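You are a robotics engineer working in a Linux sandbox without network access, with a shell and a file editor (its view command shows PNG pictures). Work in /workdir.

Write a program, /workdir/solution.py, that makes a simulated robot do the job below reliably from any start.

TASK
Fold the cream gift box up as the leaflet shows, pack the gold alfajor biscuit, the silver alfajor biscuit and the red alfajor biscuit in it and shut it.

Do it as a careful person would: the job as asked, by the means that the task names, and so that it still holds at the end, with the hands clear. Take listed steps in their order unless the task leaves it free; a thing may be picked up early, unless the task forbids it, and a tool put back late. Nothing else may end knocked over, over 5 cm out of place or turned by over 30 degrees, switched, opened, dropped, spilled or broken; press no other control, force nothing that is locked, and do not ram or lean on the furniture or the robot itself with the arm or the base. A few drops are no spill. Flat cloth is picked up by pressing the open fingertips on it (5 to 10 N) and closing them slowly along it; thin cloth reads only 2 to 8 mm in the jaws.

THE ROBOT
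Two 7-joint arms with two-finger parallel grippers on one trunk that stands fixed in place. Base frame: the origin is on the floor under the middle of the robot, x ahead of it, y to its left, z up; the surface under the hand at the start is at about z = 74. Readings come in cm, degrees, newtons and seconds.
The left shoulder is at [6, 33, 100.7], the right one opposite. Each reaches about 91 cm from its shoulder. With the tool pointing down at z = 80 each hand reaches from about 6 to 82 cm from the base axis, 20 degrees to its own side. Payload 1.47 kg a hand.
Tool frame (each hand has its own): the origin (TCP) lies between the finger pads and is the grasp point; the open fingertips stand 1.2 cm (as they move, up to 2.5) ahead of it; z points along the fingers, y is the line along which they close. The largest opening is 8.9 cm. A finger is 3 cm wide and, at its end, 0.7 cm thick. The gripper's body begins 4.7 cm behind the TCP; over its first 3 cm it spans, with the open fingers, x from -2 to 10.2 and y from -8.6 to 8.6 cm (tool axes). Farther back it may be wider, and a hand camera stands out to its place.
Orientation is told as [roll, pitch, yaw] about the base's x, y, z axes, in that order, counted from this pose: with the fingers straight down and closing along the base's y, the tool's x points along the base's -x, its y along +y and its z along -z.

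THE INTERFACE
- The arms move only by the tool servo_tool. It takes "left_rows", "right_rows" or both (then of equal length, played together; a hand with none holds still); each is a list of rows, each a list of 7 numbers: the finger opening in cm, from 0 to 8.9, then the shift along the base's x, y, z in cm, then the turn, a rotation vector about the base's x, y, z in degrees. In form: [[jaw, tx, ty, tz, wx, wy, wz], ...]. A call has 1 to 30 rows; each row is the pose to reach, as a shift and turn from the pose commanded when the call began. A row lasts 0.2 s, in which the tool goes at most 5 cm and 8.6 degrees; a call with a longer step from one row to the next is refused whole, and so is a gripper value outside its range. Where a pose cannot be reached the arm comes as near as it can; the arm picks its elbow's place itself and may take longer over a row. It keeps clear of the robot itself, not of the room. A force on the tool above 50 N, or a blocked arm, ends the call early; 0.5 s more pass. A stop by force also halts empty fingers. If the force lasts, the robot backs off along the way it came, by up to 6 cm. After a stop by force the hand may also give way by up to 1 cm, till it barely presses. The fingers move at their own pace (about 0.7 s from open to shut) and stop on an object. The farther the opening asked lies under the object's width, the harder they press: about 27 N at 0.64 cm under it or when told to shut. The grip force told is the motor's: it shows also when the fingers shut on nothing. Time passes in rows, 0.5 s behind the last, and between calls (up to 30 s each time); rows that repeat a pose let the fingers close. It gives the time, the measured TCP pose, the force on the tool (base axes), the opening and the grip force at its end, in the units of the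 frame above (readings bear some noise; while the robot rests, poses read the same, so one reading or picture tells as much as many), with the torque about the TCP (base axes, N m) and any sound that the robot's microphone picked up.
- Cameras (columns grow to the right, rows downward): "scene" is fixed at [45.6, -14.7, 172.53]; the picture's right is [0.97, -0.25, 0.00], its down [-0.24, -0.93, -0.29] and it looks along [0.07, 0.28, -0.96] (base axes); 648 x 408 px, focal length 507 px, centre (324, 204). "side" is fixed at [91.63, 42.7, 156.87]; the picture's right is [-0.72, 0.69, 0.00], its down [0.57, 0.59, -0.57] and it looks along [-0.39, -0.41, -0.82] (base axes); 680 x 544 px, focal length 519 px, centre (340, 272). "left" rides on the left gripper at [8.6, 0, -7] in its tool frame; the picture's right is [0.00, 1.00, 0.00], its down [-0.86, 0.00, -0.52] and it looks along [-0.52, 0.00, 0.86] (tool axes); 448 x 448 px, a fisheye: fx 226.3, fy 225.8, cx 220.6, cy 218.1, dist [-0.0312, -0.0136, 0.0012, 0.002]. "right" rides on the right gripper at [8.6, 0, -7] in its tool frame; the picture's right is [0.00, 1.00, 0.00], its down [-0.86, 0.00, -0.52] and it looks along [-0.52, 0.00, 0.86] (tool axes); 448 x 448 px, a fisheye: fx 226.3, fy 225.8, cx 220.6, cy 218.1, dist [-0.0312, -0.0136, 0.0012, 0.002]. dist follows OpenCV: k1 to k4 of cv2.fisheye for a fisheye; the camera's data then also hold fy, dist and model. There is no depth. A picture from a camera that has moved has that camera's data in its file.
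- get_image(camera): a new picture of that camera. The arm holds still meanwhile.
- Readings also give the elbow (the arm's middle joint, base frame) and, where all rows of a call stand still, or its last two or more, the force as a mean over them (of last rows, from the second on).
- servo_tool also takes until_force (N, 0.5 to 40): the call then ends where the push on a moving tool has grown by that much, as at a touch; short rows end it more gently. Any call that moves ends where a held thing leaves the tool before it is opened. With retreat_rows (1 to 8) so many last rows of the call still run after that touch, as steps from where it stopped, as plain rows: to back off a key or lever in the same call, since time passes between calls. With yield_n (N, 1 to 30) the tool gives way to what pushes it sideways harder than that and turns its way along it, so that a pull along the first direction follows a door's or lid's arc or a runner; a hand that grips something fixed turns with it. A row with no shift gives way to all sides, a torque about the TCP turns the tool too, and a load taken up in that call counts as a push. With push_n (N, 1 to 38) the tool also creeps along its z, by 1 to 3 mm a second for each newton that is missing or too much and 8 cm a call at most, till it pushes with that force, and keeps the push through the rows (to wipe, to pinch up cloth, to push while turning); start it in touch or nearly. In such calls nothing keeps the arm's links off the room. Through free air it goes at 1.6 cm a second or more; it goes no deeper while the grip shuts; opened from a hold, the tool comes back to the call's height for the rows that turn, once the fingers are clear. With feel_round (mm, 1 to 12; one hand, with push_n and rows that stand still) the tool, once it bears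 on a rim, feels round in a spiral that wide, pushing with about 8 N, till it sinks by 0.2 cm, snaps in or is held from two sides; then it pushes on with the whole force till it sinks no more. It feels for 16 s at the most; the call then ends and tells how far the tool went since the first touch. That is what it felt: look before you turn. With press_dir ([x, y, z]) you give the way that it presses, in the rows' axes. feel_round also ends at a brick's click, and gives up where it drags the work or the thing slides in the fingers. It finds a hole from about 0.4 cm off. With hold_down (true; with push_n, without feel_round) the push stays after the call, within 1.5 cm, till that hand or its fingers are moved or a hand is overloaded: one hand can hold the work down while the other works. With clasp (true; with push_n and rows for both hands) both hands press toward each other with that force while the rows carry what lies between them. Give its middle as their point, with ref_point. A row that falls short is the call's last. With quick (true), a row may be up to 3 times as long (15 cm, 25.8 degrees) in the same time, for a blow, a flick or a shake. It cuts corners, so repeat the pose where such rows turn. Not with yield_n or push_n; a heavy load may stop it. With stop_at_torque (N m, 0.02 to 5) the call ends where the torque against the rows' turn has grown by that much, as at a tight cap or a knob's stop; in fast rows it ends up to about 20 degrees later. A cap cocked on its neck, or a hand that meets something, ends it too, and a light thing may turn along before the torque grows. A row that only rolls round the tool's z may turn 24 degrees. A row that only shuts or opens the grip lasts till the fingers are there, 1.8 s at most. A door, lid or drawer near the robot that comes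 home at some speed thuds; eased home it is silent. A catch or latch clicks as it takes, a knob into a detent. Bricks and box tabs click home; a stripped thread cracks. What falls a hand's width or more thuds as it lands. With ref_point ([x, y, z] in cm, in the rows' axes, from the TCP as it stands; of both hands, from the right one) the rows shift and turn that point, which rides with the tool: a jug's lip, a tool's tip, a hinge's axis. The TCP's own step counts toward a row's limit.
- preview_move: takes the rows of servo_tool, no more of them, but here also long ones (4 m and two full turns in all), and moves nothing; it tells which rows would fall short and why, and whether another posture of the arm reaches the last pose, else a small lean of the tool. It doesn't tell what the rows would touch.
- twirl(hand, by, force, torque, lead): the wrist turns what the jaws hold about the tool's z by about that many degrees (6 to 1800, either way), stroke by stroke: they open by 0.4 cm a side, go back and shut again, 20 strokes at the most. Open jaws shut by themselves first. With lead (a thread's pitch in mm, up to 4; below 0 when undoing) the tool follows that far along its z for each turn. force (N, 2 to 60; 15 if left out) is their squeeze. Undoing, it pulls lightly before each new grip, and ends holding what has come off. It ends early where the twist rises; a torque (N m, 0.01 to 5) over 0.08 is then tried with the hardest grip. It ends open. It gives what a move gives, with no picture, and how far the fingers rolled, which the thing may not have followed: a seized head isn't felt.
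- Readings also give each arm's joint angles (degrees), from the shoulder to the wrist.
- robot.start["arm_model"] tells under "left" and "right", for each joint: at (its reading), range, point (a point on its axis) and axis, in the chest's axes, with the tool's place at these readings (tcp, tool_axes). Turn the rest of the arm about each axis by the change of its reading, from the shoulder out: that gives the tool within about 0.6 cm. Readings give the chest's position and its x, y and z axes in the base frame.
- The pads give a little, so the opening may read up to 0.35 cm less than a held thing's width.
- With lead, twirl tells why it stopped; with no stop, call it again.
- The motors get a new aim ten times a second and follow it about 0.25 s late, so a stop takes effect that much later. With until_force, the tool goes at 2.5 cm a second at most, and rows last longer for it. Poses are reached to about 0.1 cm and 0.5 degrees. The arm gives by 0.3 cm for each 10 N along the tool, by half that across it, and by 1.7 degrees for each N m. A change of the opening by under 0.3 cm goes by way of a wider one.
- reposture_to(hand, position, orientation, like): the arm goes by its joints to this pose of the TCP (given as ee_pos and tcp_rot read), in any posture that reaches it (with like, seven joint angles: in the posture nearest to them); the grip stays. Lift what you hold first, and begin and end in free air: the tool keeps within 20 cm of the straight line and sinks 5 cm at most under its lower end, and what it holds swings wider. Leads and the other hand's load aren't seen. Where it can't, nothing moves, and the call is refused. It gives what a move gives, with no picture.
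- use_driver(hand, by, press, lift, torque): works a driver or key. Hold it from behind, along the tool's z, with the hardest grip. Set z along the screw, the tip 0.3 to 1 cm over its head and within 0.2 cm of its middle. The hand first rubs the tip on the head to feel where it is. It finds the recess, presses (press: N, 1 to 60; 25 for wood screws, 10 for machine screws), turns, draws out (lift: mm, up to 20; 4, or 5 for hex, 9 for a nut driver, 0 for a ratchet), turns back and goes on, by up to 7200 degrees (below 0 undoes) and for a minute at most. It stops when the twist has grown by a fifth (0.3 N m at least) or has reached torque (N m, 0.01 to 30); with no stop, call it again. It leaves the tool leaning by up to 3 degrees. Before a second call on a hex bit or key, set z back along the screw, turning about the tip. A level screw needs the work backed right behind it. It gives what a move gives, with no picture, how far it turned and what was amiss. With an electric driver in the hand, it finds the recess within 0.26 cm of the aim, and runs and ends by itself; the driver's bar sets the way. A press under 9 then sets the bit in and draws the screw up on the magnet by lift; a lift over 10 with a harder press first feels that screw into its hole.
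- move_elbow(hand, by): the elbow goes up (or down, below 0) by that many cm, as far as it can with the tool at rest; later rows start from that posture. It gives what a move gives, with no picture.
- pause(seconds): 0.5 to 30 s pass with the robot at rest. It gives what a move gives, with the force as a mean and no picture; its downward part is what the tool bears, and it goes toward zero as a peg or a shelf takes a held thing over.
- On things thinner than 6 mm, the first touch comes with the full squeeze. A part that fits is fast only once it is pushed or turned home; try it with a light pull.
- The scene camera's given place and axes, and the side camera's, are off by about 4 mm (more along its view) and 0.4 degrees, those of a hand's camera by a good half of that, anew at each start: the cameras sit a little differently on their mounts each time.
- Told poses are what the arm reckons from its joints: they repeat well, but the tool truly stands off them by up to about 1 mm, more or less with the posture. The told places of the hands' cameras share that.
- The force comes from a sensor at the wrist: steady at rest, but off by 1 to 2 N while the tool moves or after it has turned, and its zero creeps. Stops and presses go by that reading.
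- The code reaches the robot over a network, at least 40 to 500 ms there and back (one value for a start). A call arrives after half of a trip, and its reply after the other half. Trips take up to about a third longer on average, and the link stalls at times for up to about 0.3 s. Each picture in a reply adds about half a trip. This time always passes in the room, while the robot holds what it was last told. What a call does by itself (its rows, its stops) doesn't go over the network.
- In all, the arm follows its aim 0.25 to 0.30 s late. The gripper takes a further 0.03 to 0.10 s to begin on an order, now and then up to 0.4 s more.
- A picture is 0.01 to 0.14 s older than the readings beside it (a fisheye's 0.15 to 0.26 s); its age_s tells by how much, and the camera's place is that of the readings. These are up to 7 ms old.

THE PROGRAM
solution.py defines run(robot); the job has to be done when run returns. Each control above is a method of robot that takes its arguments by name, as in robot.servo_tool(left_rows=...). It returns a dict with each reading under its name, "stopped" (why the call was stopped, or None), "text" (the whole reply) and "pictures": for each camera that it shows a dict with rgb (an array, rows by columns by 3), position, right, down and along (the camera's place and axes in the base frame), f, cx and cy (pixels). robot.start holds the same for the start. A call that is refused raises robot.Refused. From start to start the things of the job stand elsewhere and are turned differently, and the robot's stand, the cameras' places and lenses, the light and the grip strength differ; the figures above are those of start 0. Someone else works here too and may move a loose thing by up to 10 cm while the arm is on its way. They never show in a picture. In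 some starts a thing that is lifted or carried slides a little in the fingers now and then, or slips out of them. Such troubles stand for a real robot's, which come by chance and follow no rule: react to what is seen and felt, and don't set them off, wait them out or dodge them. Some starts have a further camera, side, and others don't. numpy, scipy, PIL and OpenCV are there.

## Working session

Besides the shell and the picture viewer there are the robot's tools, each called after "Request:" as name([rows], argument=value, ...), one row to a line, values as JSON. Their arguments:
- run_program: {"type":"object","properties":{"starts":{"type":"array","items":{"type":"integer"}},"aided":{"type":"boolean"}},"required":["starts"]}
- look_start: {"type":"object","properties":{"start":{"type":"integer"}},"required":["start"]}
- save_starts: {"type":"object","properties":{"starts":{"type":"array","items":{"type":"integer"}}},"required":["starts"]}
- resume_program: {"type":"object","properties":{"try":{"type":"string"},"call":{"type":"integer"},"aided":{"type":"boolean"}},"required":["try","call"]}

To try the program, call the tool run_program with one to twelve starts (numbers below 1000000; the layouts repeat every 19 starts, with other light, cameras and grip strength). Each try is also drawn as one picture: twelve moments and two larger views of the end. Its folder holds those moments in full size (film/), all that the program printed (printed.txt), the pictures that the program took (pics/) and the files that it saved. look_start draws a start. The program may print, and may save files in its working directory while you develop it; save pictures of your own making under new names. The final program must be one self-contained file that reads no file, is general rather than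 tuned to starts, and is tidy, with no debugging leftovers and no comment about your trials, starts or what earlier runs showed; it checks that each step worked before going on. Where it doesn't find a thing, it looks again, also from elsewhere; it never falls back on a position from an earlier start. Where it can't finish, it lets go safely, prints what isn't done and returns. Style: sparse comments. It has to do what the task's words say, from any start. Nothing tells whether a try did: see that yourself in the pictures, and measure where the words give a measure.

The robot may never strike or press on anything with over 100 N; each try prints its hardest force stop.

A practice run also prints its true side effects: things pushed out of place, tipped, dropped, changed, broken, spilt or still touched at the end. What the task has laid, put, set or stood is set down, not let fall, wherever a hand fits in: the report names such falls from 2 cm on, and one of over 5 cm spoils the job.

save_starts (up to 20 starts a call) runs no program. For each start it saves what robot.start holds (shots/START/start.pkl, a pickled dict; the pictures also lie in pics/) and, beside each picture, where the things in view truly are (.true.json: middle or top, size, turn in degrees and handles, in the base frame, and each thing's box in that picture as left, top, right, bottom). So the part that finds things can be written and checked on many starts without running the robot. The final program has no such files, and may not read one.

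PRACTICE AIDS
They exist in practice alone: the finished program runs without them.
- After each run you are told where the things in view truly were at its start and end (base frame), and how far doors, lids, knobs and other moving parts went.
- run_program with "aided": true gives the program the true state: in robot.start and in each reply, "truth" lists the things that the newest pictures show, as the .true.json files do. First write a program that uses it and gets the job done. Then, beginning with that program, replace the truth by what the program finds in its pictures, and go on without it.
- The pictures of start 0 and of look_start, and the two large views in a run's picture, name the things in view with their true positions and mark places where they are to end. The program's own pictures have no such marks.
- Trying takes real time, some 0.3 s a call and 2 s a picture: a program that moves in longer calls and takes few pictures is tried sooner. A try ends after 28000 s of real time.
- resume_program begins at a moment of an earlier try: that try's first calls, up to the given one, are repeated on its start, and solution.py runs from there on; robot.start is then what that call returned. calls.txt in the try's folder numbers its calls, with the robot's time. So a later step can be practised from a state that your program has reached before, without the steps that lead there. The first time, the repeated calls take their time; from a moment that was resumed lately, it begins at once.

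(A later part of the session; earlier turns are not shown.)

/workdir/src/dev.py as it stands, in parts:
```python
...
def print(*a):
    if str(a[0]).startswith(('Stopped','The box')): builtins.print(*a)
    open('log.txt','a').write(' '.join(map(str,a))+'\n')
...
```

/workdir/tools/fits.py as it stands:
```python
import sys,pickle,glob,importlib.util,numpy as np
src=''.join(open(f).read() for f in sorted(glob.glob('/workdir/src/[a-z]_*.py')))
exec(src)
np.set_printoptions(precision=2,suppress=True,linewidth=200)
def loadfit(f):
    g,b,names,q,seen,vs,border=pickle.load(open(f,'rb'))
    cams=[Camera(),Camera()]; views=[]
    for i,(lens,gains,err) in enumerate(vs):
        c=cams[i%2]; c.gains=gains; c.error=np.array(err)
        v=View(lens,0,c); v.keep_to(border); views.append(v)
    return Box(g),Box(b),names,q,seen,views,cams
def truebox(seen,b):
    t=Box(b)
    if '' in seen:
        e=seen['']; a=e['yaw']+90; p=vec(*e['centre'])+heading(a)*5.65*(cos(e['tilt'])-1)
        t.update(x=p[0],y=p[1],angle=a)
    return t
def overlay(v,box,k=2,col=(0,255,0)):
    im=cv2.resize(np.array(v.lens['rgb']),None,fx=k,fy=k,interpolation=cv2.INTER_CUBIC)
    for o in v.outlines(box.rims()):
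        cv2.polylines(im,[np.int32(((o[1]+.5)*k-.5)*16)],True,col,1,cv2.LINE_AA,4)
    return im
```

Request:
run_program(starts=[0,4,13], aided=true)

```text
start 0: the program ran to its end; ended at 939 s after 370 calls; force stops 0; side effects: none; picture: runs/030_start0/film.png
truly, at the start (base frame, cm): cream gift box middle [57.4, 5.3, 74.1], turned -94.0 degrees; alfajor biscuit middle [76.2, 24.5, 74.9], turned 19.0 degrees; cream gift box inside top [57.5, 5.3, 74.3], turned -94.0 degrees; alfajor biscuit middle [53.8, -16.1, 74.9], turned -102.0 degrees; alfajor biscuit middle [45.9, 28.4, 74.9], turned 66.0 degrees; cream gift box right front ear middle [48.4, -6.3, 74.1], turned to -0.0 degrees (shut 90.0, open 0.0); cream gift box left front ear middle [50.3, 18.2, 74.1], turned to -0.0 degrees (shut 90.0, open 0.0); cream gift box right side middle [56.4, -7.0, 74.1], turned to 0.0 degrees (shut 90.0, open 0.0); cream gift box left side middle [58.3, 17.6, 74.1], turned to 0.0 degrees (shut 90.0, open 0.0); cream gift box wall top middle [47.1, 6.1, 74.1], turned to -0.0 degrees (shut 90.0, open 0.0); cream gift box inner wall middle [44.7, 6.3, 74.1], turned to -0.0 degrees (shut 90.0, open 0.0); cream gift box front wall middle [49.6, 5.9, 74.1], turned to -0.0 degrees (shut 90.0, open 0.0); cream gift box right back ear middle [64.1, -7.5, 74.1], turned to 0.0 degrees (shut 90.0, open 0.0); cream gift box left back ear middle [66.1, 17.0, 74.1], turned to 0.0 degrees (shut 90.0, open 0.0); cream gift box back wall middle [65.2, 4.7, 74.1], turned to -0.0 degrees (shut 90.0, open 0.0); cream gift box right lid wing middle [71.8, -7.1, 74.1], turned to 0.0 degrees (shut 90.0, open 0.0)
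truly, at the end (base frame, cm): cream gift box middle [54.1, 1.1, 74.1], turned -1.0 degrees; alfajor biscuit middle [54.1, 1.5, 75.2], turned 108.0 degrees; cream gift box inside top [54.1, 1.2, 74.3], turned -1.0 degrees; alfajor biscuit middle [59.7, 0.9, 75.2], turned -15.0 degrees; alfajor biscuit middle [48.1, 1.4, 75.2], turned 155.0 degrees; cream gift box left back ear middle [46.4, 6.5, 76.3], turned to 89.3 degrees (shut 90.0, open 0.0); cream gift box back wall middle [54.1, 6.8, 76.3], turned to 87.0 degrees (shut 90.0, open 0.0); cream gift box wall top middle [54.0, -4.3, 78.5], turned to 86.4 degrees (shut 90.0, open 0.0); cream gift box left front ear middle [46.6, -4.2, 76.3], turned to 89.5 degrees (shut 90.0, open 0.0); cream gift box front wall middle [54.0, -4.6, 76.3], turned to 89.3 degrees (shut 90.0, open 0.0); cream gift box inner wall middle [54.0, -3.9, 76.4], turned to 92.6 degrees (shut 90.0, open 0.0); cream gift box lid flap middle [54.0, -3.5, 76.7], turned to 86.4 degrees (shut 90.0, open 0.0); cream gift box lid middle [54.1, 1.8, 78.4], turned to 93.0 degrees (shut 90.0, open 0.0); cream gift box left lid wing middle [44.5, 1.6, 76.9], turned to 93.9 degrees (shut 90.0, open 0.0); cream gift box right back ear middle [61.9, 6.3, 76.3], turned to 89.3 degrees (shut 90.0, open 0.0); cream gift box left side middle [43.9, 1.2, 76.3], turned to 89.9 degrees (shut 90.0, open 0.0)
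truly, parts that move: cream gift box right front ear turns from 90 (shut) to 0 (open) degrees: -0 at the start, -5.6 to 146.3 on the way, 89.5 at the end; cream gift box left front ear turns from 90 (shut) to 0 (open) degrees: -0 at the start, -9 to 150.5 on the way, 89.5 at the end; cream gift box right side turns from 90 (shut) to 0 (open) degrees: 0 at the start, -0.1 to 137.1 on the way, 88.9 at the end; cream gift box left side turns from 90 (shut) to 0 (open) degrees: 0 at the start, 0 to 138.7 on the way, 89.9 at the end; cream gift box wall top turns from 90 (shut) to 0 (open) degrees: -0 at the start, -0.4 to 97.6 on the way, 86.4 at the end; cream gift box inner wall turns from 90 (shut) to 0 (open) degrees: -0 at the start, -1.7 to 109.9 on the way, 92.6 at the end; cream gift box front wall turns from 90 (shut) to 0 (open) degrees: -0 at the start, -0 to 90.6 on the way, 89.3 at the end; cream gift box right back ear turns from 90 (shut) to 0 (open) degrees: 0 at the start, -5.6 to 147.2 on the way, 89.3 at the end
The box is folded, packed and shut.

start 4: the program ran to its end; ended at 511 s after 240 calls; force stops 0; side effects: none; picture: runs/030_start4/film.png
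truly, at the start (base frame, cm): cream gift box middle [61.2, -2.4, 74.1], turned -96.0 degrees; alfajor biscuit middle [59.9, 29.3, 74.9], turned -15.0 degrees; cream gift box inside top [61.3, -2.5, 74.3], turned -96.0 degrees; alfajor biscuit middle [86.7, -22.9, 74.9], turned 103.0 degrees; alfajor biscuit middle [69.3, 19.3, 74.9], turned 0.0 degrees; cream gift box right front ear middle [51.8, -13.8, 74.1], turned to -0.0 degrees (shut 90.0, open 0.0); cream gift box right side middle [59.8, -14.7, 74.1], turned to 0.0 degrees (shut 90.0, open 0.0); cream gift box right back ear middle [67.5, -15.5, 74.1], turned to 0.0 degrees (shut 90.0, open 0.0); cream gift box left front ear middle [54.6, 10.7, 74.1], turned to -0.0 degrees (shut 90.0, open 0.0); cream gift box front wall middle [53.4, -1.6, 74.1], turned to -0.0 degrees (shut 90.0, open 0.0); cream gift box right lid wing middle [75.2, -15.3, 74.1], turned to 0.0 degrees (shut 90.0, open 0.0); cream gift box wall top middle [50.9, -1.3, 74.1], turned to -0.0 degrees (shut 90.0, open 0.0); cream gift box inner wall middle [48.5, -1.0, 74.1], turned to -0.0 degrees (shut 90.0, open 0.0); cream gift box back wall middle [69.0, -3.3, 74.1], turned to -0.0 degrees (shut 90.0, open 0.0); cream gift box left side middle [62.6, 9.8, 74.1], turned to 0.0 degrees (shut 90.0, open 0.0); cream gift box lid middle [76.2, -4.1, 74.1], turned to -0.0 degrees (shut 90.0, open 0.0)
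truly, at the end (base frame, cm): cream gift box middle [60.0, -0.9, 74.1], turned -1.0 degrees; alfajor biscuit middle [59.9, 29.3, 74.9], turned -15.0 degrees; cream gift box inside top [60.0, -0.7, 74.3], turned -1.0 degrees; alfajor biscuit middle [86.7, -22.9, 74.9], turned 103.0 degrees; alfajor biscuit middle [67.3, 38.0, 74.9], turned 0.0 degrees; cream gift box left lid wing middle [48.9, 14.6, 74.2], turned to 0.1 degrees (shut 90.0, open 0.0); cream gift box lid flap middle [60.2, 21.1, 74.2], turned to -0.0 degrees (shut 90.0, open 0.0); cream gift box left front ear middle [52.2, -6.4, 76.7], turned to 83.7 degrees (shut 90.0, open 0.0); cream gift box lid middle [60.2, 14.3, 74.2], turned to -0.0 degrees (shut 90.0, open 0.0); cream gift box inner wall middle [59.9, -13.6, 74.2], turned to -0.1 degrees (shut 90.0, open 0.0); cream gift box left back ear middle [52.0, 4.8, 76.6], turned to 84.0 degrees (shut 90.0, open 0.0); cream gift box wall top middle [59.9, -11.2, 74.2], turned to -0.3 degrees (shut 90.0, open 0.0); cream gift box front wall middle [59.9, -8.7, 74.2], turned to 0.2 degrees (shut 90.0, open 0.0); cream gift box back wall middle [60.1, 7.0, 74.2], turned to 0.0 degrees (shut 90.0, open 0.0); cream gift box left side middle [49.6, -0.8, 76.3], turned to 81.8 degrees (shut 90.0, open 0.0); cream gift box right front ear middle [68.0, -6.5, 76.9], turned to 84.9 degrees (shut 90.0, open 0.0)
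truly, parts that move: cream gift box right front ear turns from 90 (shut) to 0 (open) degrees: -0 at the start, -7 to 150.3 on the way, 84.9 at the end; cream gift box right side turns from 90 (shut) to 0 (open) degrees: 0 at the start, 0 to 137.7 on the way, 76.1 at the end; cream gift box right back ear turns from 90 (shut) to 0 (open) degrees: 0 at the start, -7 to 149.3 on the way, 85.6 at the end; cream gift box left front ear turns from 90 (shut) to 0 (open) degrees: -0 at the start, -7.8 to 147.4 on the way, 83.7 at the end; cream gift box front wall turns from 90 (shut) to 0 (open) degrees: -0 at the start, -0.1 to 0.3 on the way, 0.2 at the end; cream gift box right lid wing turns from 90 (shut) to 0 (open) degrees: 0 at the start, 0 to 0.2 on the way, 0.2 at the end; cream gift box wall top turns from 90 (shut) to 0 (open) degrees: -0 at the start, -0.4 to 0.5 on the way, -0.3 at the end; cream gift box inner wall turns from 90 (shut) to 0 (open) degrees: -0 at the start, -0.1 to 1.4 on the way, -0.1 at the end
Stopped while folding and locking the front wall: found nothing to hold down. Not done: folding and locking the front wall, folding the back wall, folding the lid's flap and wings, packing the biscuits, shutting the lid.

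start 13: the program ran to its end; ended at 839 s after 409 calls; force stops 0; side effects: none; picture: runs/030_start13/film.png
truly, at the start (base frame, cm): cream gift box middle [65.9, 16.9, 74.1], turned 169.0 degrees; alfajor biscuit middle [52.2, 34.5, 74.9], turned 176.0 degrees; cream gift box inside top [65.8, 16.8, 74.3], turned 169.0 degrees; alfajor biscuit middle [48.6, -7.7, 74.9], turned -1.0 degrees; alfajor biscuit middle [46.0, 18.4, 74.9], turned 132.0 degrees; cream gift box right lid wing middle [51.8, 4.1, 74.1], turned to 0.0 degrees (shut 90.0, open 0.0); cream gift box lid flap middle [61.5, -4.6, 74.1], turned to 0.0 degrees (shut 90.0, open 0.0); cream gift box right back ear middle [52.3, 11.8, 74.1], turned to 0.0 degrees (shut 90.0, open 0.0); cream gift box lid middle [62.9, 2.1, 74.1], turned to -0.0 degrees (shut 90.0, open 0.0); cream gift box back wall middle [64.3, 9.3, 74.1], turned to -0.0 degrees (shut 90.0, open 0.0); cream gift box right side middle [53.8, 19.4, 74.1], turned to 0.0 degrees (shut 90.0, open 0.0); cream gift box right front ear middle [55.4, 27.3, 74.1], turned to -0.0 degrees (shut 90.0, open 0.0); cream gift box left lid wing middle [73.8, -0.3, 74.1], turned to 0.0 degrees (shut 90.0, open 0.0); cream gift box left back ear middle [76.4, 6.9, 74.1], turned to 0.0 degrees (shut 90.0, open 0.0)
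truly, at the end (base frame, cm): cream gift box middle [54.3, 0.9, 74.1], turned 0.0 degrees; alfajor biscuit middle [54.3, 1.6, 75.2], turned -94.0 degrees; cream gift box inside top [54.3, 1.1, 74.3], turned 0.0 degrees; alfajor biscuit middle [59.8, 0.8, 75.2], turned 87.0 degrees; alfajor biscuit middle [48.3, 1.4, 75.2], turned -138.0 degrees; cream gift box left back ear middle [46.6, 6.3, 76.3], turned to 89.3 degrees (shut 90.0, open 0.0); cream gift box wall top middle [54.2, -4.4, 78.5], turned to 87.9 degrees (shut 90.0, open 0.0); cream gift box back wall middle [54.3, 6.7, 76.3], turned to 87.0 degrees (shut 90.0, open 0.0); cream gift box left front ear middle [46.8, -4.4, 76.3], turned to 89.5 degrees (shut 90.0, open 0.0); cream gift box front wall middle [54.2, -4.7, 76.3], turned to 89.3 degrees (shut 90.0, open 0.0); cream gift box inner wall middle [54.2, -4.0, 76.4], turned to 91.2 degrees (shut 90.0, open 0.0); cream gift box lid flap middle [54.2, -3.6, 76.8], turned to 86.6 degrees (shut 90.0, open 0.0); cream gift box lid middle [54.3, 1.7, 78.5], turned to 92.8 degrees (shut 90.0, open 0.0); cream gift box right back ear middle [62.0, 6.3, 76.3], turned to 89.3 degrees (shut 90.0, open 0.0); cream gift box left lid wing middle [44.6, 1.4, 76.9], turned to 92.6 degrees (shut 90.0, open 0.0); cream gift box left side middle [44.1, 1.0, 76.3], turned to 89.7 degrees (shut 90.0, open 0.0)
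truly, parts that move: cream gift box right lid wing turns from 90 (shut) to 0 (open) degrees: 0 at the start, -0.1 to 158.2 on the way, 93.9 at the end; cream gift box lid flap turns from 90 (shut) to 0 (open) degrees: 0 at the start, -0.3 to 104.4 on the way, 86.6 at the end; cream gift box right back ear turns from 90 (shut) to 0 (open) degrees: 0 at the start, -5.2 to 146.3 on the way, 89.3 at the end; cream gift box lid turns from 90 (shut) to 0 (open) degrees: -0 at the start, -0.2 to 92.8 on the way, 92.8 at the end; cream gift box back wall turns from 90 (shut) to 0 (open) degrees: -0 at the start, -0.1 to 90.6 on the way, 87 at the end; cream gift box right side turns from 90 (shut) to 0 (open) degrees: 0 at the start, 0 to 136.9 on the way, 89 at the end; cream gift box right front ear turns from 90 (shut) to 0 (open) degrees: -0 at the start, -5.2 to 146.7 on the way, 89.5 at the end; cream gift box left lid wing turns from 90 (shut) to 0 (open) degrees: 0 at the start, 0 to 158.1 on the way, 92.6 at the end
The box is folded, packed and shut.
```

```bash
cd /workdir && cat > tools/sum.sh <<'E'
#!/bin/bash
# tools/sum.sh [run] [pattern]: fits, steps, failures of each start of a run
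cd /workdir; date; n=${1:-$(ls runs | sort | tail -1 | cut -c1-3)}
for d in runs/${n}_*; do echo $d; grep -E "${2:-^(==|##|Stop|The|   !)}" $d/log.txt | grep -v "changed by as much" | sed -E 's/ x=[-0-9.]+ y=[-0-9.]+ angle=[-0-9.]+//; s/(step [0-9]).*/\1/' | cut -c1-${3:-170}; done
E
chmod +x tools/sum.sh; tools/sum.sh
```

```text
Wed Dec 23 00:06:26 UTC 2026
runs/030_start0
## 1 step 0
== 12 fit q0.93 err(0.02 0.01 -0.4)
## 12 step 1
== 16 fit q0.92 err(0.03 -0.03 -0.5)
== 30 fit q0.91 err(0.03 -0.03 -0.4)
== 46 fit q0.92 err(0.11 -0.07 0.0)
== 54 fit q0.93 err(0.10 0.10 -0.0) [-0.17  0.14  0.01 -0.09  0.04  0.06] [-0.16  0.03 -0.02 -0.04 -0.01 -0.15]
## 54 step 2
== 73 fit q0.93 err(0.12 0.12 0.0) left side=83.5/82
== 91 fit q0.93 err(0.13 0.07 0.1) right side=83.2/81
## 91 step 3
== 105 fit q0.94 err(0.05 0.13 0.4) right side=82.6/81 right front ear=4.7/7 right back ear=-0.9/-1
== 120 fit q0.97 err(0.05 0.10 0.5) right side=76.5/77 right front ear=84.0/84 right back ear=85.5/84
== 135 fit q0.94 err(0.07 0.08 -0.3) left side=76.1/76 left front ear=87.3/87 left back ear=89.6/88
## 135 step 4
== 145 fit q0.88 err(-0.04 0.10 0.1) back wall=0.2/0
   ! ['heard: click, click']
== 184 fit q0.98 err(-0.03 0.16 -0.2) front wall=89.2/89 wall top=38.3/87 inner wall=90.1/92 left side=91.2/89 right side=89.5
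== 184 fit q0.99 err(-0.00 0.13 -0.1)
## 184 step 5
== 199 fit q0.98 err(-0.06 0.21 0.0) tipped=43.8/45
## 199 step 6
== 217 fit q0.98 err(0.01 0.22 -0.0) flap=55.2/55 tipped=43.5/45
== 227 fit q0.98 err(0.09 0.06 -0.2) tipped=43.6/44
== 250 fit q0.99 err(0.03 0.05 0.0) left wing=101.3/95 tipped=43.9/44
== 273 fit q0.99 err(0.02 0.09 -0.1) right wing=98.5 tipped=43.8/44
== 283 fit q0.96 err(-0.07 0.07 0.1) back wall=42.3
## 283 step 7
== 307 fit q0.97 err(0.00 0.15 0.3)
== 321 fit q0.97 err(-0.03 0.14 0.2)
== 335 fit q0.97 err(-0.02 0.14 0.3)
## 335 step 8
== 345 fit q0.95 err(0.01 0.06 0.0) back wall=42.4/43
== 367 fit q0.98 err(-0.03 -0.07 0.4) back wall=85.4/87 lid=90.2/93 flap=88.8/86
The box is folded, packed and shut.
runs/030_start13
## 1 step 0
== 12 fit q0.90 err(0.07 0.08 -0.3)
## 12 step 1
== 16 fit q0.78 err(-0.04 -0.35 -0.5)
== 50 fit q0.77 err(-0.04 -0.39 -0.5)
== 66 fit q0.73 err(-0.07 0.14 0.0)
== 82 fit q0.73 err(0.12 0.07 0.2)
== 90 fit q0.93 err(0.14 -0.02 0.3) [ 0.06  0.02 -0.05  0.04 -0.2  -0.13] [-0.2   0.02  0.13 -0.    0.15  0.12]
## 90 step 2
== 108 fit q0.95 err(0.15 0.02 0.1) left side=83.9/82
== 125 fit q0.96 err(0.07 0.04 -0.0) right side=78.7/81
## 125 step 3
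== 140 fit q0.93 err(0.14 0.05 -0.1) right side=74.5/81 right front ear=9.4/4 right back ear=5.9/0
== 155 fit q0.96 err(0.12 -0.07 -0.0) right side=77.7/78 right front ear=81.1/83 right back ear=85.1/83
== 170 fit q0.97 err(0.04 -0.05 -0.6) left side=84.4/82 left front ear=2.4/5 left back ear=-0.4/-0
== 185 fit q0.96 err(0.07 -0.02 -0.5) left side=81.2/79 left front ear=84.2/83 left back ear=85.9/83
## 185 step 4
== 195 fit q0.92 err(-0.01 0.12 -0.2) back wall=0.2/0
   ! ['heard: click, click']
== 234 fit q0.99 err(-0.08 0.07 -0.3) front wall=88.7/89 wall top=35.7/89 inner wall=90.0/90 left side=90.9/89 right side=89.2
== 234 fit q0.98 err(-0.05 0.03 -0.2)
## 234 step 5
== 249 fit q0.96 err(0.03 0.17 -0.2) tipped=43.4/45
## 249 step 6
== 268 fit q0.97 err(0.04 0.07 -0.3) flap=53.4/54 tipped=43.3/44
== 278 fit q0.99 err(0.11 -0.03 -0.3) tipped=43.7/44
== 300 fit q0.99 err(0.04 -0.04 -0.1) left wing=100.1/94 tipped=43.8/44
== 322 fit q1.00 err(-0.03 -0.03 -0.3) right wing=97.5/94 tipped=43.9/44
== 332 fit q0.96 err(-0.02 -0.01 -0.4) back wall=42.1
## 332 step 7
== 346 fit q0.96 err(-0.05 -0.04 -0.4)
== 360 fit q0.97 err(-0.04 -0.06 -0.4)
== 374 fit q0.96 err(-0.04 -0.04 -0.3)
## 374 step 8
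== 384 fit q0.93 err(0.11 -0.15 -0.0) back wall=42.4/43
== 406 fit q0.98 err(0.01 -0.04 -0.4) back wall=86.1/87 lid=85.9/93 flap=64.9/87
The box is folded, packed and shut.
runs/030_start4
## 1 step 0
== 12 fit q0.91 err(0.35 0.22 -0.5)
## 12 step 1
== 16 fit q0.88 err(0.33 -0.02 -0.4)
== 30 fit q0.88 err(0.33 -0.01 -0.4)
== 45 fit q0.92 err(0.32 0.07 0.3)
== 53 fit q0.94 err(0.15 -0.03 0.3) [ 0.09  0.3  -0.22  0.16 -0.08  0.  ] [ 0.11 -0.12  0.15  0.15 -0.2   0.04]
## 53 step 2
== 71 fit q0.94 err(0.24 -0.03 0.3) left side=81.8/82
== 89 fit q0.94 err(0.19 -0.10 0.3) right side=82.4/81
## 89 step 3
== 104 fit q0.93 err(0.17 0.00 -0.6) right side=81.0/81 right front ear=1.9/4 right back ear=-1.1/-1
== 119 fit q0.95 err(0.15 -0.01 -0.2) right side=75.2/76 right front ear=86.0/86 right back ear=86.4/86
== 134 fit q0.96 err(0.20 -0.03 -0.1) left side=82.3/82 left front ear=2.5/5 left back ear=0.4/-0
== 149 fit q0.97 err(0.16 -0.07 -0.1) left side=79.3/78 left front ear=82.0/84 left back ear=88.0/84
## 149 step 4
== 159 fit q0.91 err(0.09 0.03 -0.0) back wall=0.5/-0
## FAILED the front wall is not between the fingers
== 181 fit q0.87 err(0.08 0.02 -0.1) front wall=7.2/0 wall top=6.3/-0 inner wall=88.9/-0 left side=80.1/82 right side=76.8
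## FAILED found nothing to hold down
== 209 fit q0.87 err(0.13 0.05 -0.3) front wall=11.5/0 wall top=7.2/-0 inner wall=87.9/-0 left side=80.0/82 right side=77.0
## FAILED found nothing to hold down
== 237 fit q0.87 err(0.12 0.05 0.6) front wall=6.1/0 wall top=12.8/-0 inner wall=83.7/-0 left side=78.5/82 right side=77.2
## FAILED found nothing to hold down
Stopped while folding and locking the front wall: found nothing to hold down. Not done: folding and locking the front wall, folding the back wall, folding the lid's flap 
```

View /workdir/runs/030_start13/film.png

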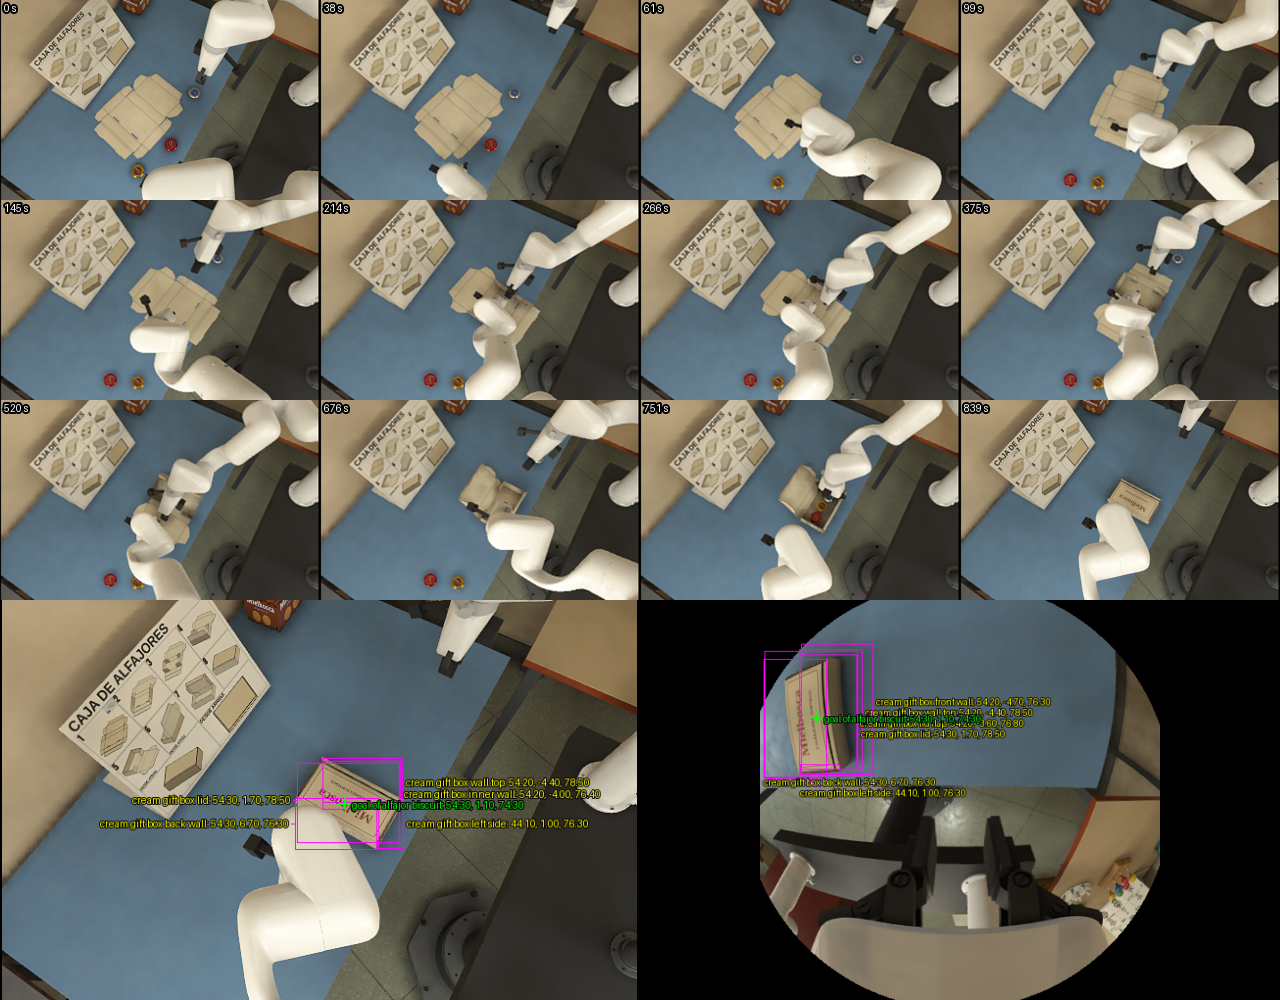

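```bash
cd /workdir; cp -r src exp/src_030; awk '$1>=91 && $1<=118' runs/030_start0/log.txt | grep -v '^[=# ]' | cut -c1-200; echo; awk '$1>=159 && $1<=176' runs/030_start4/log.txt | grep -v '^[=# ]'| cut -c1-200; echo;  awk '$1>=145 && $1<=181' runs/030_start0/log.txt | grep -v '^[=# ]'| cut -c1-200
```

```text
92 205s hold L(51.3 2.6 1.41 w0.0) R(51.4 -11.4 7.02 w0.0)
93 207s bear_down L(51.3 2.6 0.36 w0.0) Fl(-3 3 17)
94 210s ears Fl(-2 3 17) R(42.7 -11.9 1.59 w0.0)
95 214s ears Fl(7 5 14) R(47.1 -6.1 1.45 w0.0) Fr(-3 -2 -0) box[54.3, 5.0, 74.1] 4/0 RFE=25 RS=95
96 218s ears Fl(7 5 14) Fr(-3 -2 -0)
97 220s ears Fl(2 7 16) R(43.8 -5.8 6.07 w0.0) box[54.0, 5.0, 74.1] 3/0 RFE=11 RS=81
98 223s ears Fl(2 6 17) R(60.1 -11.9 1.64 w0.0) box[54.0, 4.9, 74.1] 3/0
99 227s ears Fl(2 6 16) R(55.4 -6.2 1.67 w0.0) Fr(2 -3 1) RFE=10 RS=101
100 231s ears Fl(2 6 16) Fr(2 -3 1)
101 234s ears Fl(2 6 16) R(58.9 -5.7 6.02 w0.0) box[54.0, 5.0, 74.1] 4/0 RFE=7 RS=81
102 237s pair L(49.4 12.4 21.19 w0.0) R(49.4 -8.8 21.23 w0.0) box[53.8, 5.0, 74.1] 3/0
106 245s hold L(53.8 5.9 1.57 w0.0) R(54.7 -8.1 6.98 w0.0)
107 247s bear_down L(53.8 5.9 0.39 w0.0) Fl(-2 2 14)
108 248s press L(53.8 5.9 0.37 w0.0) Fl(-4 3 19)
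109 251s ears Fl(-4 3 19) R(45.9 -9.2 1.62 w0.0)
110 254s ears Fl(-4 3 19) R(50.3 -3.0 1.65 w0.0) box[53.8, 4.9, 74.1] 3/0 RFE=146 RS=79
111 259s ears Fl(-3 2 19) RS=78
112 261s ears Fl(-3 2 19) R(46.7 -2.9 5.99 w0.0) RFE=84
113 264s ears Fl(-3 2 18) R(63.3 -8.2 1.61 w0.0)
114 268s ears Fl(-3 2 19) R(58.2 -2.5 1.56 w0.0) box[53.9, 4.9, 74.1] 3/0 RBE=147
115 272s ears Fl(-3 2 18) RBE=146 RS=77
116 274s ears Fl(-2 2 19) R(61.8 -2.0 5.99 w0.0) RBE=84
117 279s pair L(51.9 15.9 21.13 w0.0) R(51.9 -5.3 21.25 w0.0) box[53.8, 5.0, 74.1] 3/0

160 341s hold L(60.5 -1.1 1.44 w0.0) R(60.5 -17.7 1.15 w3.0) Fr(-1 -1 1) RBE=86 RS=76
161 343s bear_down L(60.5 -1.1 0.42 w0.0) Fl(-3 2 13) Fr(-1 -1 0) box[60.5, -3.4, 74.1] 90/0
162 344s press L(60.5 -1.1 0.41 w0.0) Fl(-5 4 19) Fr(-1 -1 0) box[60.5, -3.5, 74.1] 90/0
163 345s pry Fl(-5 4 18) R(60.5 -17.7 1.20 w3.0) Fr(-1 -1 0)
164 346s pry Fl(-4 3 18) R(60.5 -17.7 0.21 w3.0) Fr(-0 0 3)
165 348s pry Fl(-4 3 18) R(60.5 -16.6 0.21 w3.1) Fr(-1 -7 4)
166 349s press Fl(-4 3 18) R(60.5 -16.6 0.20 w3.2) Fr(-2 -7 5)
167 354s pry Fl(-4 2 18) R(60.5 -13.8 5.82 w3.0) Fr(-1 -0 1)
168 356s pry Fl(-4 2 18) Fr(-1 -1 0)
169 359s pry Fl(-4 2 18) R(60.5 -17.7 6.14 w3.0) Fr(-1 -1 0)
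170 361s slip_under Fl(-4 2 18) R(60.5 -17.5 0.64 w3.0) Fr(-1 -0 2)
171 366s raise_front Fl(-3 2 18) R(60.5 -7.6 6.42 w3.0)
172 368s raise_front Fl(-3 2 18) R(60.5 -7.6 4.62 w3.0)
173 372s raise_front Fl(-3 2 17) Fr(-1 -1 0)
174 374s raise_front Fl(-3 2 17) R(60.5 -9.0 4.64 w0.0)
175 376s let_go L(60.6 -1.3 0.63 w1.5) Fl(-1 -0 2) R(60.5 -9.0 4.54 w1.5) Fr(-1 -0 0) box[60.5, -3.4, 74.1] 90/0
176 378s let_go L(60.3 2.6 5.82 w1.5) R(60.5 -8.9 12.53 w1.5) Fr(-1 -1 0) box[60.3, -2.5, 74.1] 90/0

146 350s hold L(53.9 -1.0 1.47 w0.0) R(53.9 -17.7 1.18 w3.0) RBE=84 RS=77
147 352s bear_down L(53.9 -1.0 0.54 w0.0) Fl(-2 3 16) box[54.0, -3.5, 74.1] 90/0 LS=82
148 353s press L(53.9 -1.0 0.52 w0.0) Fl(-5 4 22)
149 354s pry Fl(-5 4 22) R(53.9 -17.7 1.21 w3.0) box[54.1, -3.5, 74.1] 90/0
150 356s pry Fl(-4 4 22) R(53.9 -17.7 0.21 w3.0) Fr(-2 -0 4)
151 358s pry Fl(-4 4 22) R(54.0 -16.6 0.18 w3.1) Fr(-1 -7 4)
152 362s pry Fl(-4 3 22) R(54.0 -14.3 5.96 w3.1) Fr(0 -6 2) FW=31 IW=10 WT=12
153 365s pry Fl(-4 4 22) Fr(0 -6 2)
154 368s pry Fl(-4 4 22) R(54.0 -17.7 6.30 w3.0) FW=12
155 370s slip_under Fl(-4 4 22) R(54.0 -17.6 0.69 w3.0) FW=8
156 375s raise_front Fl(-3 3 22) R(54.0 -7.8 6.63 w3.0) Fr(1 -2 1) FW=87 IW=5 LFE=89 RFE=89 WT=6
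157 377s raise_front Fl(-3 3 21) R(54.0 -7.8 4.81 w3.0) Fr(0 -2 2) FW=89 WT=2
158 381s raise_front Fl(-3 3 21) Fr(1 -2 1)
159 384s raise_front Fl(-3 2 21) R(54.0 -9.1 4.78 w0.3) Fr(1 -2 2) FW=90 IW=-2 LFE=90 RFE=90 RS=76
160 388s raise_front Fl(-2 2 20) R(54.0 -13.3 1.71 w0.3) Fr(-1 -3 6) FW=17 IW=11 LFE=87 RFE=84 WT=77
161 396s raise_front Fl(-2 2 21) Fr(0 -2 4) FW=16 IW=6 WT=83
162 398s raise_front Fl(-2 3 21) R(54.0 -11.9 3.71 w0.3) Fr(4 -2 0) FW=49 IW=2 WT=48
163 400s raise_front Fl(-2 2 21) R(54.0 -11.9 3.86 w4.8) FW=41 WT=47
164 404s roll_in Fl(-2 2 21) R(54.0 -17.0 4.59 w4.8)
165 408s roll_in Fl(-2 2 21) R(54.0 -13.4 5.92 w4.8) box[54.2, -3.5, 74.1] 90/0 FW=52 WT=49
166 411s roll_in Fl(-2 2 21) R(53.9 -10.5 5.82 w4.8) FW=69 IW=2 WT=58
167 414s roll_in Fl(-2 2 20) R(54.0 -8.5 4.73 w4.8) Fr(1 -1 2) FW=81 IW=5 LFE=90 RFE=96 RS=78 WT=68
168 416s roll_in Fl(-1 2 20) R(54.0 -7.5 3.43 w4.8) Fr(-0 -0 4) FW=89 IW=8 LFE=101 LS=86 RFE=108 RS=86 WT=79
169 417s roll_in Fl(-1 2 20) R(54.0 -7.3 2.75 w4.3) Fr(-1 -0 5) FW=91 IW=9 LFE=99 LS=91 RFE=104 RS=92 WT=92
170 419s roll_in Fl(-2 2 21) R(54.0 -7.8 1.66 w3.0) Fr(-0 -3 6) FW=88 IW=42 LFE=90 LS=90 RFE=90 RS=90 WT=98
171 421s roll_in Fl(-1 1 20) R(54.0 -8.2 1.38 w2.1) Fr(0 -1 6) IW=60
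172 422s roll_in Fl(-2 2 21) R(53.9 -8.2 1.22 w2.6) Fr(-2 -2 3) FW=91 WT=95
173 426s roll_in Fl(-1 2 20) R(53.9 -8.7 1.32 w1.2) Fr(-1 -1 6) FW=90 IW=107 LS=88 RS=88 WT=70
174 427s roll_in Fl(-0 1 19) R(53.9 -8.8 1.28 w1.0) Fr(-4 -3 5) FW=91 IW=110
175 432s roll_in Fl(-0 2 20) Fr(0 -3 4) IW=108 WT=72
176 435s roll_in Fl(-0 2 20) R(53.9 -8.8 0.58 w0.9) Fr(-2 -1 -0) FW=90 IW=102 WT=78
177 437s roll_in Fl(-1 2 20) R(54.0 -8.8 0.73 w4.0) FW=89 IW=100 WT=79
178 439s seat_tabs Fl(-0 2 20) R(54.0 -8.5 5.62 w0.0)
179 441s bear_down Fl(1 1 19) R(54.0 -8.5 4.56 w0.0) Fr(-7 -1 24) FW=90 IW=95 LS=89 RS=89 WT=84
180 445s seat_tabs Fl(1 1 19) Fr(-6 -1 23) box[54.3, -3.5, 74.1] 90/0 IW=92 WT=87
181 449s pair L(47.7 11.5 21.25 w0.0) R(47.8 -9.7 21.19 w0.0) box[54.1, -3.6, 74.2] 90/0 FW=89
```

```bash
cd /workdir && grep -n -A24 "def ear" exp/d_fold_old.py | head -50; awk '$1>=86 && $1<=88' runs/030_start0/log.txt | grep -v '^[=# ]' | cut -c1-200;  awk '$1>=121 && $1<=127' runs/030_start0/log.txt | grep -v '^[=# ]' | cut -c1-200; echo; awk '($1>=126 && $1<=132) || ($1>=156 && $1<=162)' runs/030_start13/log.txt | grep -v '^[=# ]' | cut -c1-200
cat > tools/t3.py <<'E'
exec(open('/workdir/tools/fits.py').read())
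import PIL.Image as I
g,b,names,q,seen,views,cams=loadfit('runs/%s.pkl'%sys.argv[1])
print({n:round(float(g[n])) for n in names})
I.fromarray(np.hstack([overlay(v,b,1.5) for v in views])[60:560]).save('v/m.png')
E
python3 tools/t3.py 030_start4/fit181
```

```text
100:    def ear(self, sign, end, peak=150):
101-        """Swings the ear at one end of a raised side into the box."""
102-        crease = self.crease(5.3 * end, 10.15 * sign, 90 * sign)
103-        away = heading(self.box.angle) * end
104-
105-        def finger(a, gap=0.0, z=1.6):
106-            ear, normal = away * cos(a) - crease.out * sin(a), away * sin(a) + crease.out * cos(a)
107-            corner = away * 1.5 * np.clip(a / 30, 0, 1) + crease.out * FINGER * np.clip((90 - a) / 15, -1, 1)
108-            return Pose.at_tip(crease.point(0.2, z) + ear * 3.4 + normal * (0.15 + gap) + corner, turn(UP, crease.yaw), 0)
109-
110-        self.arms.travel({crease.hand: finger(0, 2.5)}, 6)
111-        self.arms.go({crease.hand: [finger(a) for a in np.arange(0, peak + 1, 15)]}, 1.2)
112-        self.arms.wait(3)
113-        self.arms.go({crease.hand: [finger(a) for a in (125, 100, 80)] + [finger(80, z=6)]}, 2)
86 192s fold_up Fl(-2 4 21) Fr(-1 -2 4) box[51.4, 1.7, 74.1] 0/0 RBE=-6 RFE=-6 RS=137
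87 194s fold_up Fl(-2 3 20) R(51.2 -8.5 6.49 w3.0) RS=81
88 199s pair L(49.4 12.3 21.18 w0.0) Fl(1 1 0) R(49.3 -8.8 21.24 w0.0) Fr(-0 0 -1) box[51.2, 1.8, 74.1] 0/0
121 286s hold L(53.0 18.2 6.90 w0.0) R(53.9 4.1 1.51 w0.0)
122 288s bear_down R(53.9 4.1 0.35 w0.0) Fr(-2 -2 11) box[53.8, 5.1, 74.1] 3/0
123 289s press Fl(1 1 0) R(54.0 4.1 0.32 w0.0) Fr(-5 -4 17) box[53.9, 5.1, 74.1] 3/0
124 292s ears L(44.3 18.3 1.53 w0.0) Fl(1 1 0) Fr(-4 -2 17)
125 295s ears L(49.4 12.6 1.56 w0.0) Fr(2 -4 15) box[54.3, 4.7, 74.1] 5/0 LFE=150 LS=75
126 299s ears Fr(2 -4 15) LS=74
127 302s ears L(45.8 12.1 5.93 w0.0) Fl(1 1 0) Fr(2 -4 15) LFE=87

126 223s hold L(50.5 2.7 1.43 w0.0) R(48.9 -11.2 7.00 w0.0)
127 225s bear_down L(50.6 2.7 0.30 w0.0) Fl(-3 2 14)
128 226s press L(50.6 2.7 0.29 w0.0) Fl(-4 3 18)
129 228s ears Fl(-4 3 18) R(40.1 -10.6 1.60 w0.0)
130 231s ears Fl(7 4 15) R(45.1 -5.6 1.36 w0.0) Fr(-7 -5 0) box[53.7, 4.6, 74.2] -4/0 RFE=18 RS=97
131 235s ears Fl(7 4 14) Fr(-7 -5 -0) box[53.7, 4.6, 74.1] -4/0 RFE=19 RS=96
132 237s ears Fl(2 7 17) R(42.0 -4.7 5.98 w0.0) box[53.4, 4.6, 74.1] -6/0 RFE=7 RS=81
156 291s hold L(54.6 17.8 6.91 w0.0) R(53.1 3.8 1.46 w0.0)
157 292s bear_down R(53.1 3.8 0.29 w0.0) Fr(-3 -2 10)
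158 293s press R(53.1 3.8 0.25 w0.0) Fr(-6 -4 18)
159 295s ears L(46.0 19.2 1.53 w0.0) Fr(-6 -4 18) box[53.2, 4.7, 74.1] -6/0
160 299s ears L(49.7 13.3 1.38 w0.0) Fl(-6 7 2) Fr(6 -5 14) box[55.8, 1.5, 74.2] -9/0 LFE=19 LS=97
161 302s ears Fl(-6 7 2) Fr(6 -4 14) LFE=20
162 304s ears L(46.4 12.9 5.97 w0.0) Fr(0 -6 16) box[55.5, 1.6, 74.1] -7/0 LFE=7 LS=82
{'x': 60, 'y': -3, 'angle': 90, 'front wall': -4, 'wall top': 7, 'inner wall': 90, 'left side': 76, 'right side': 78}
```

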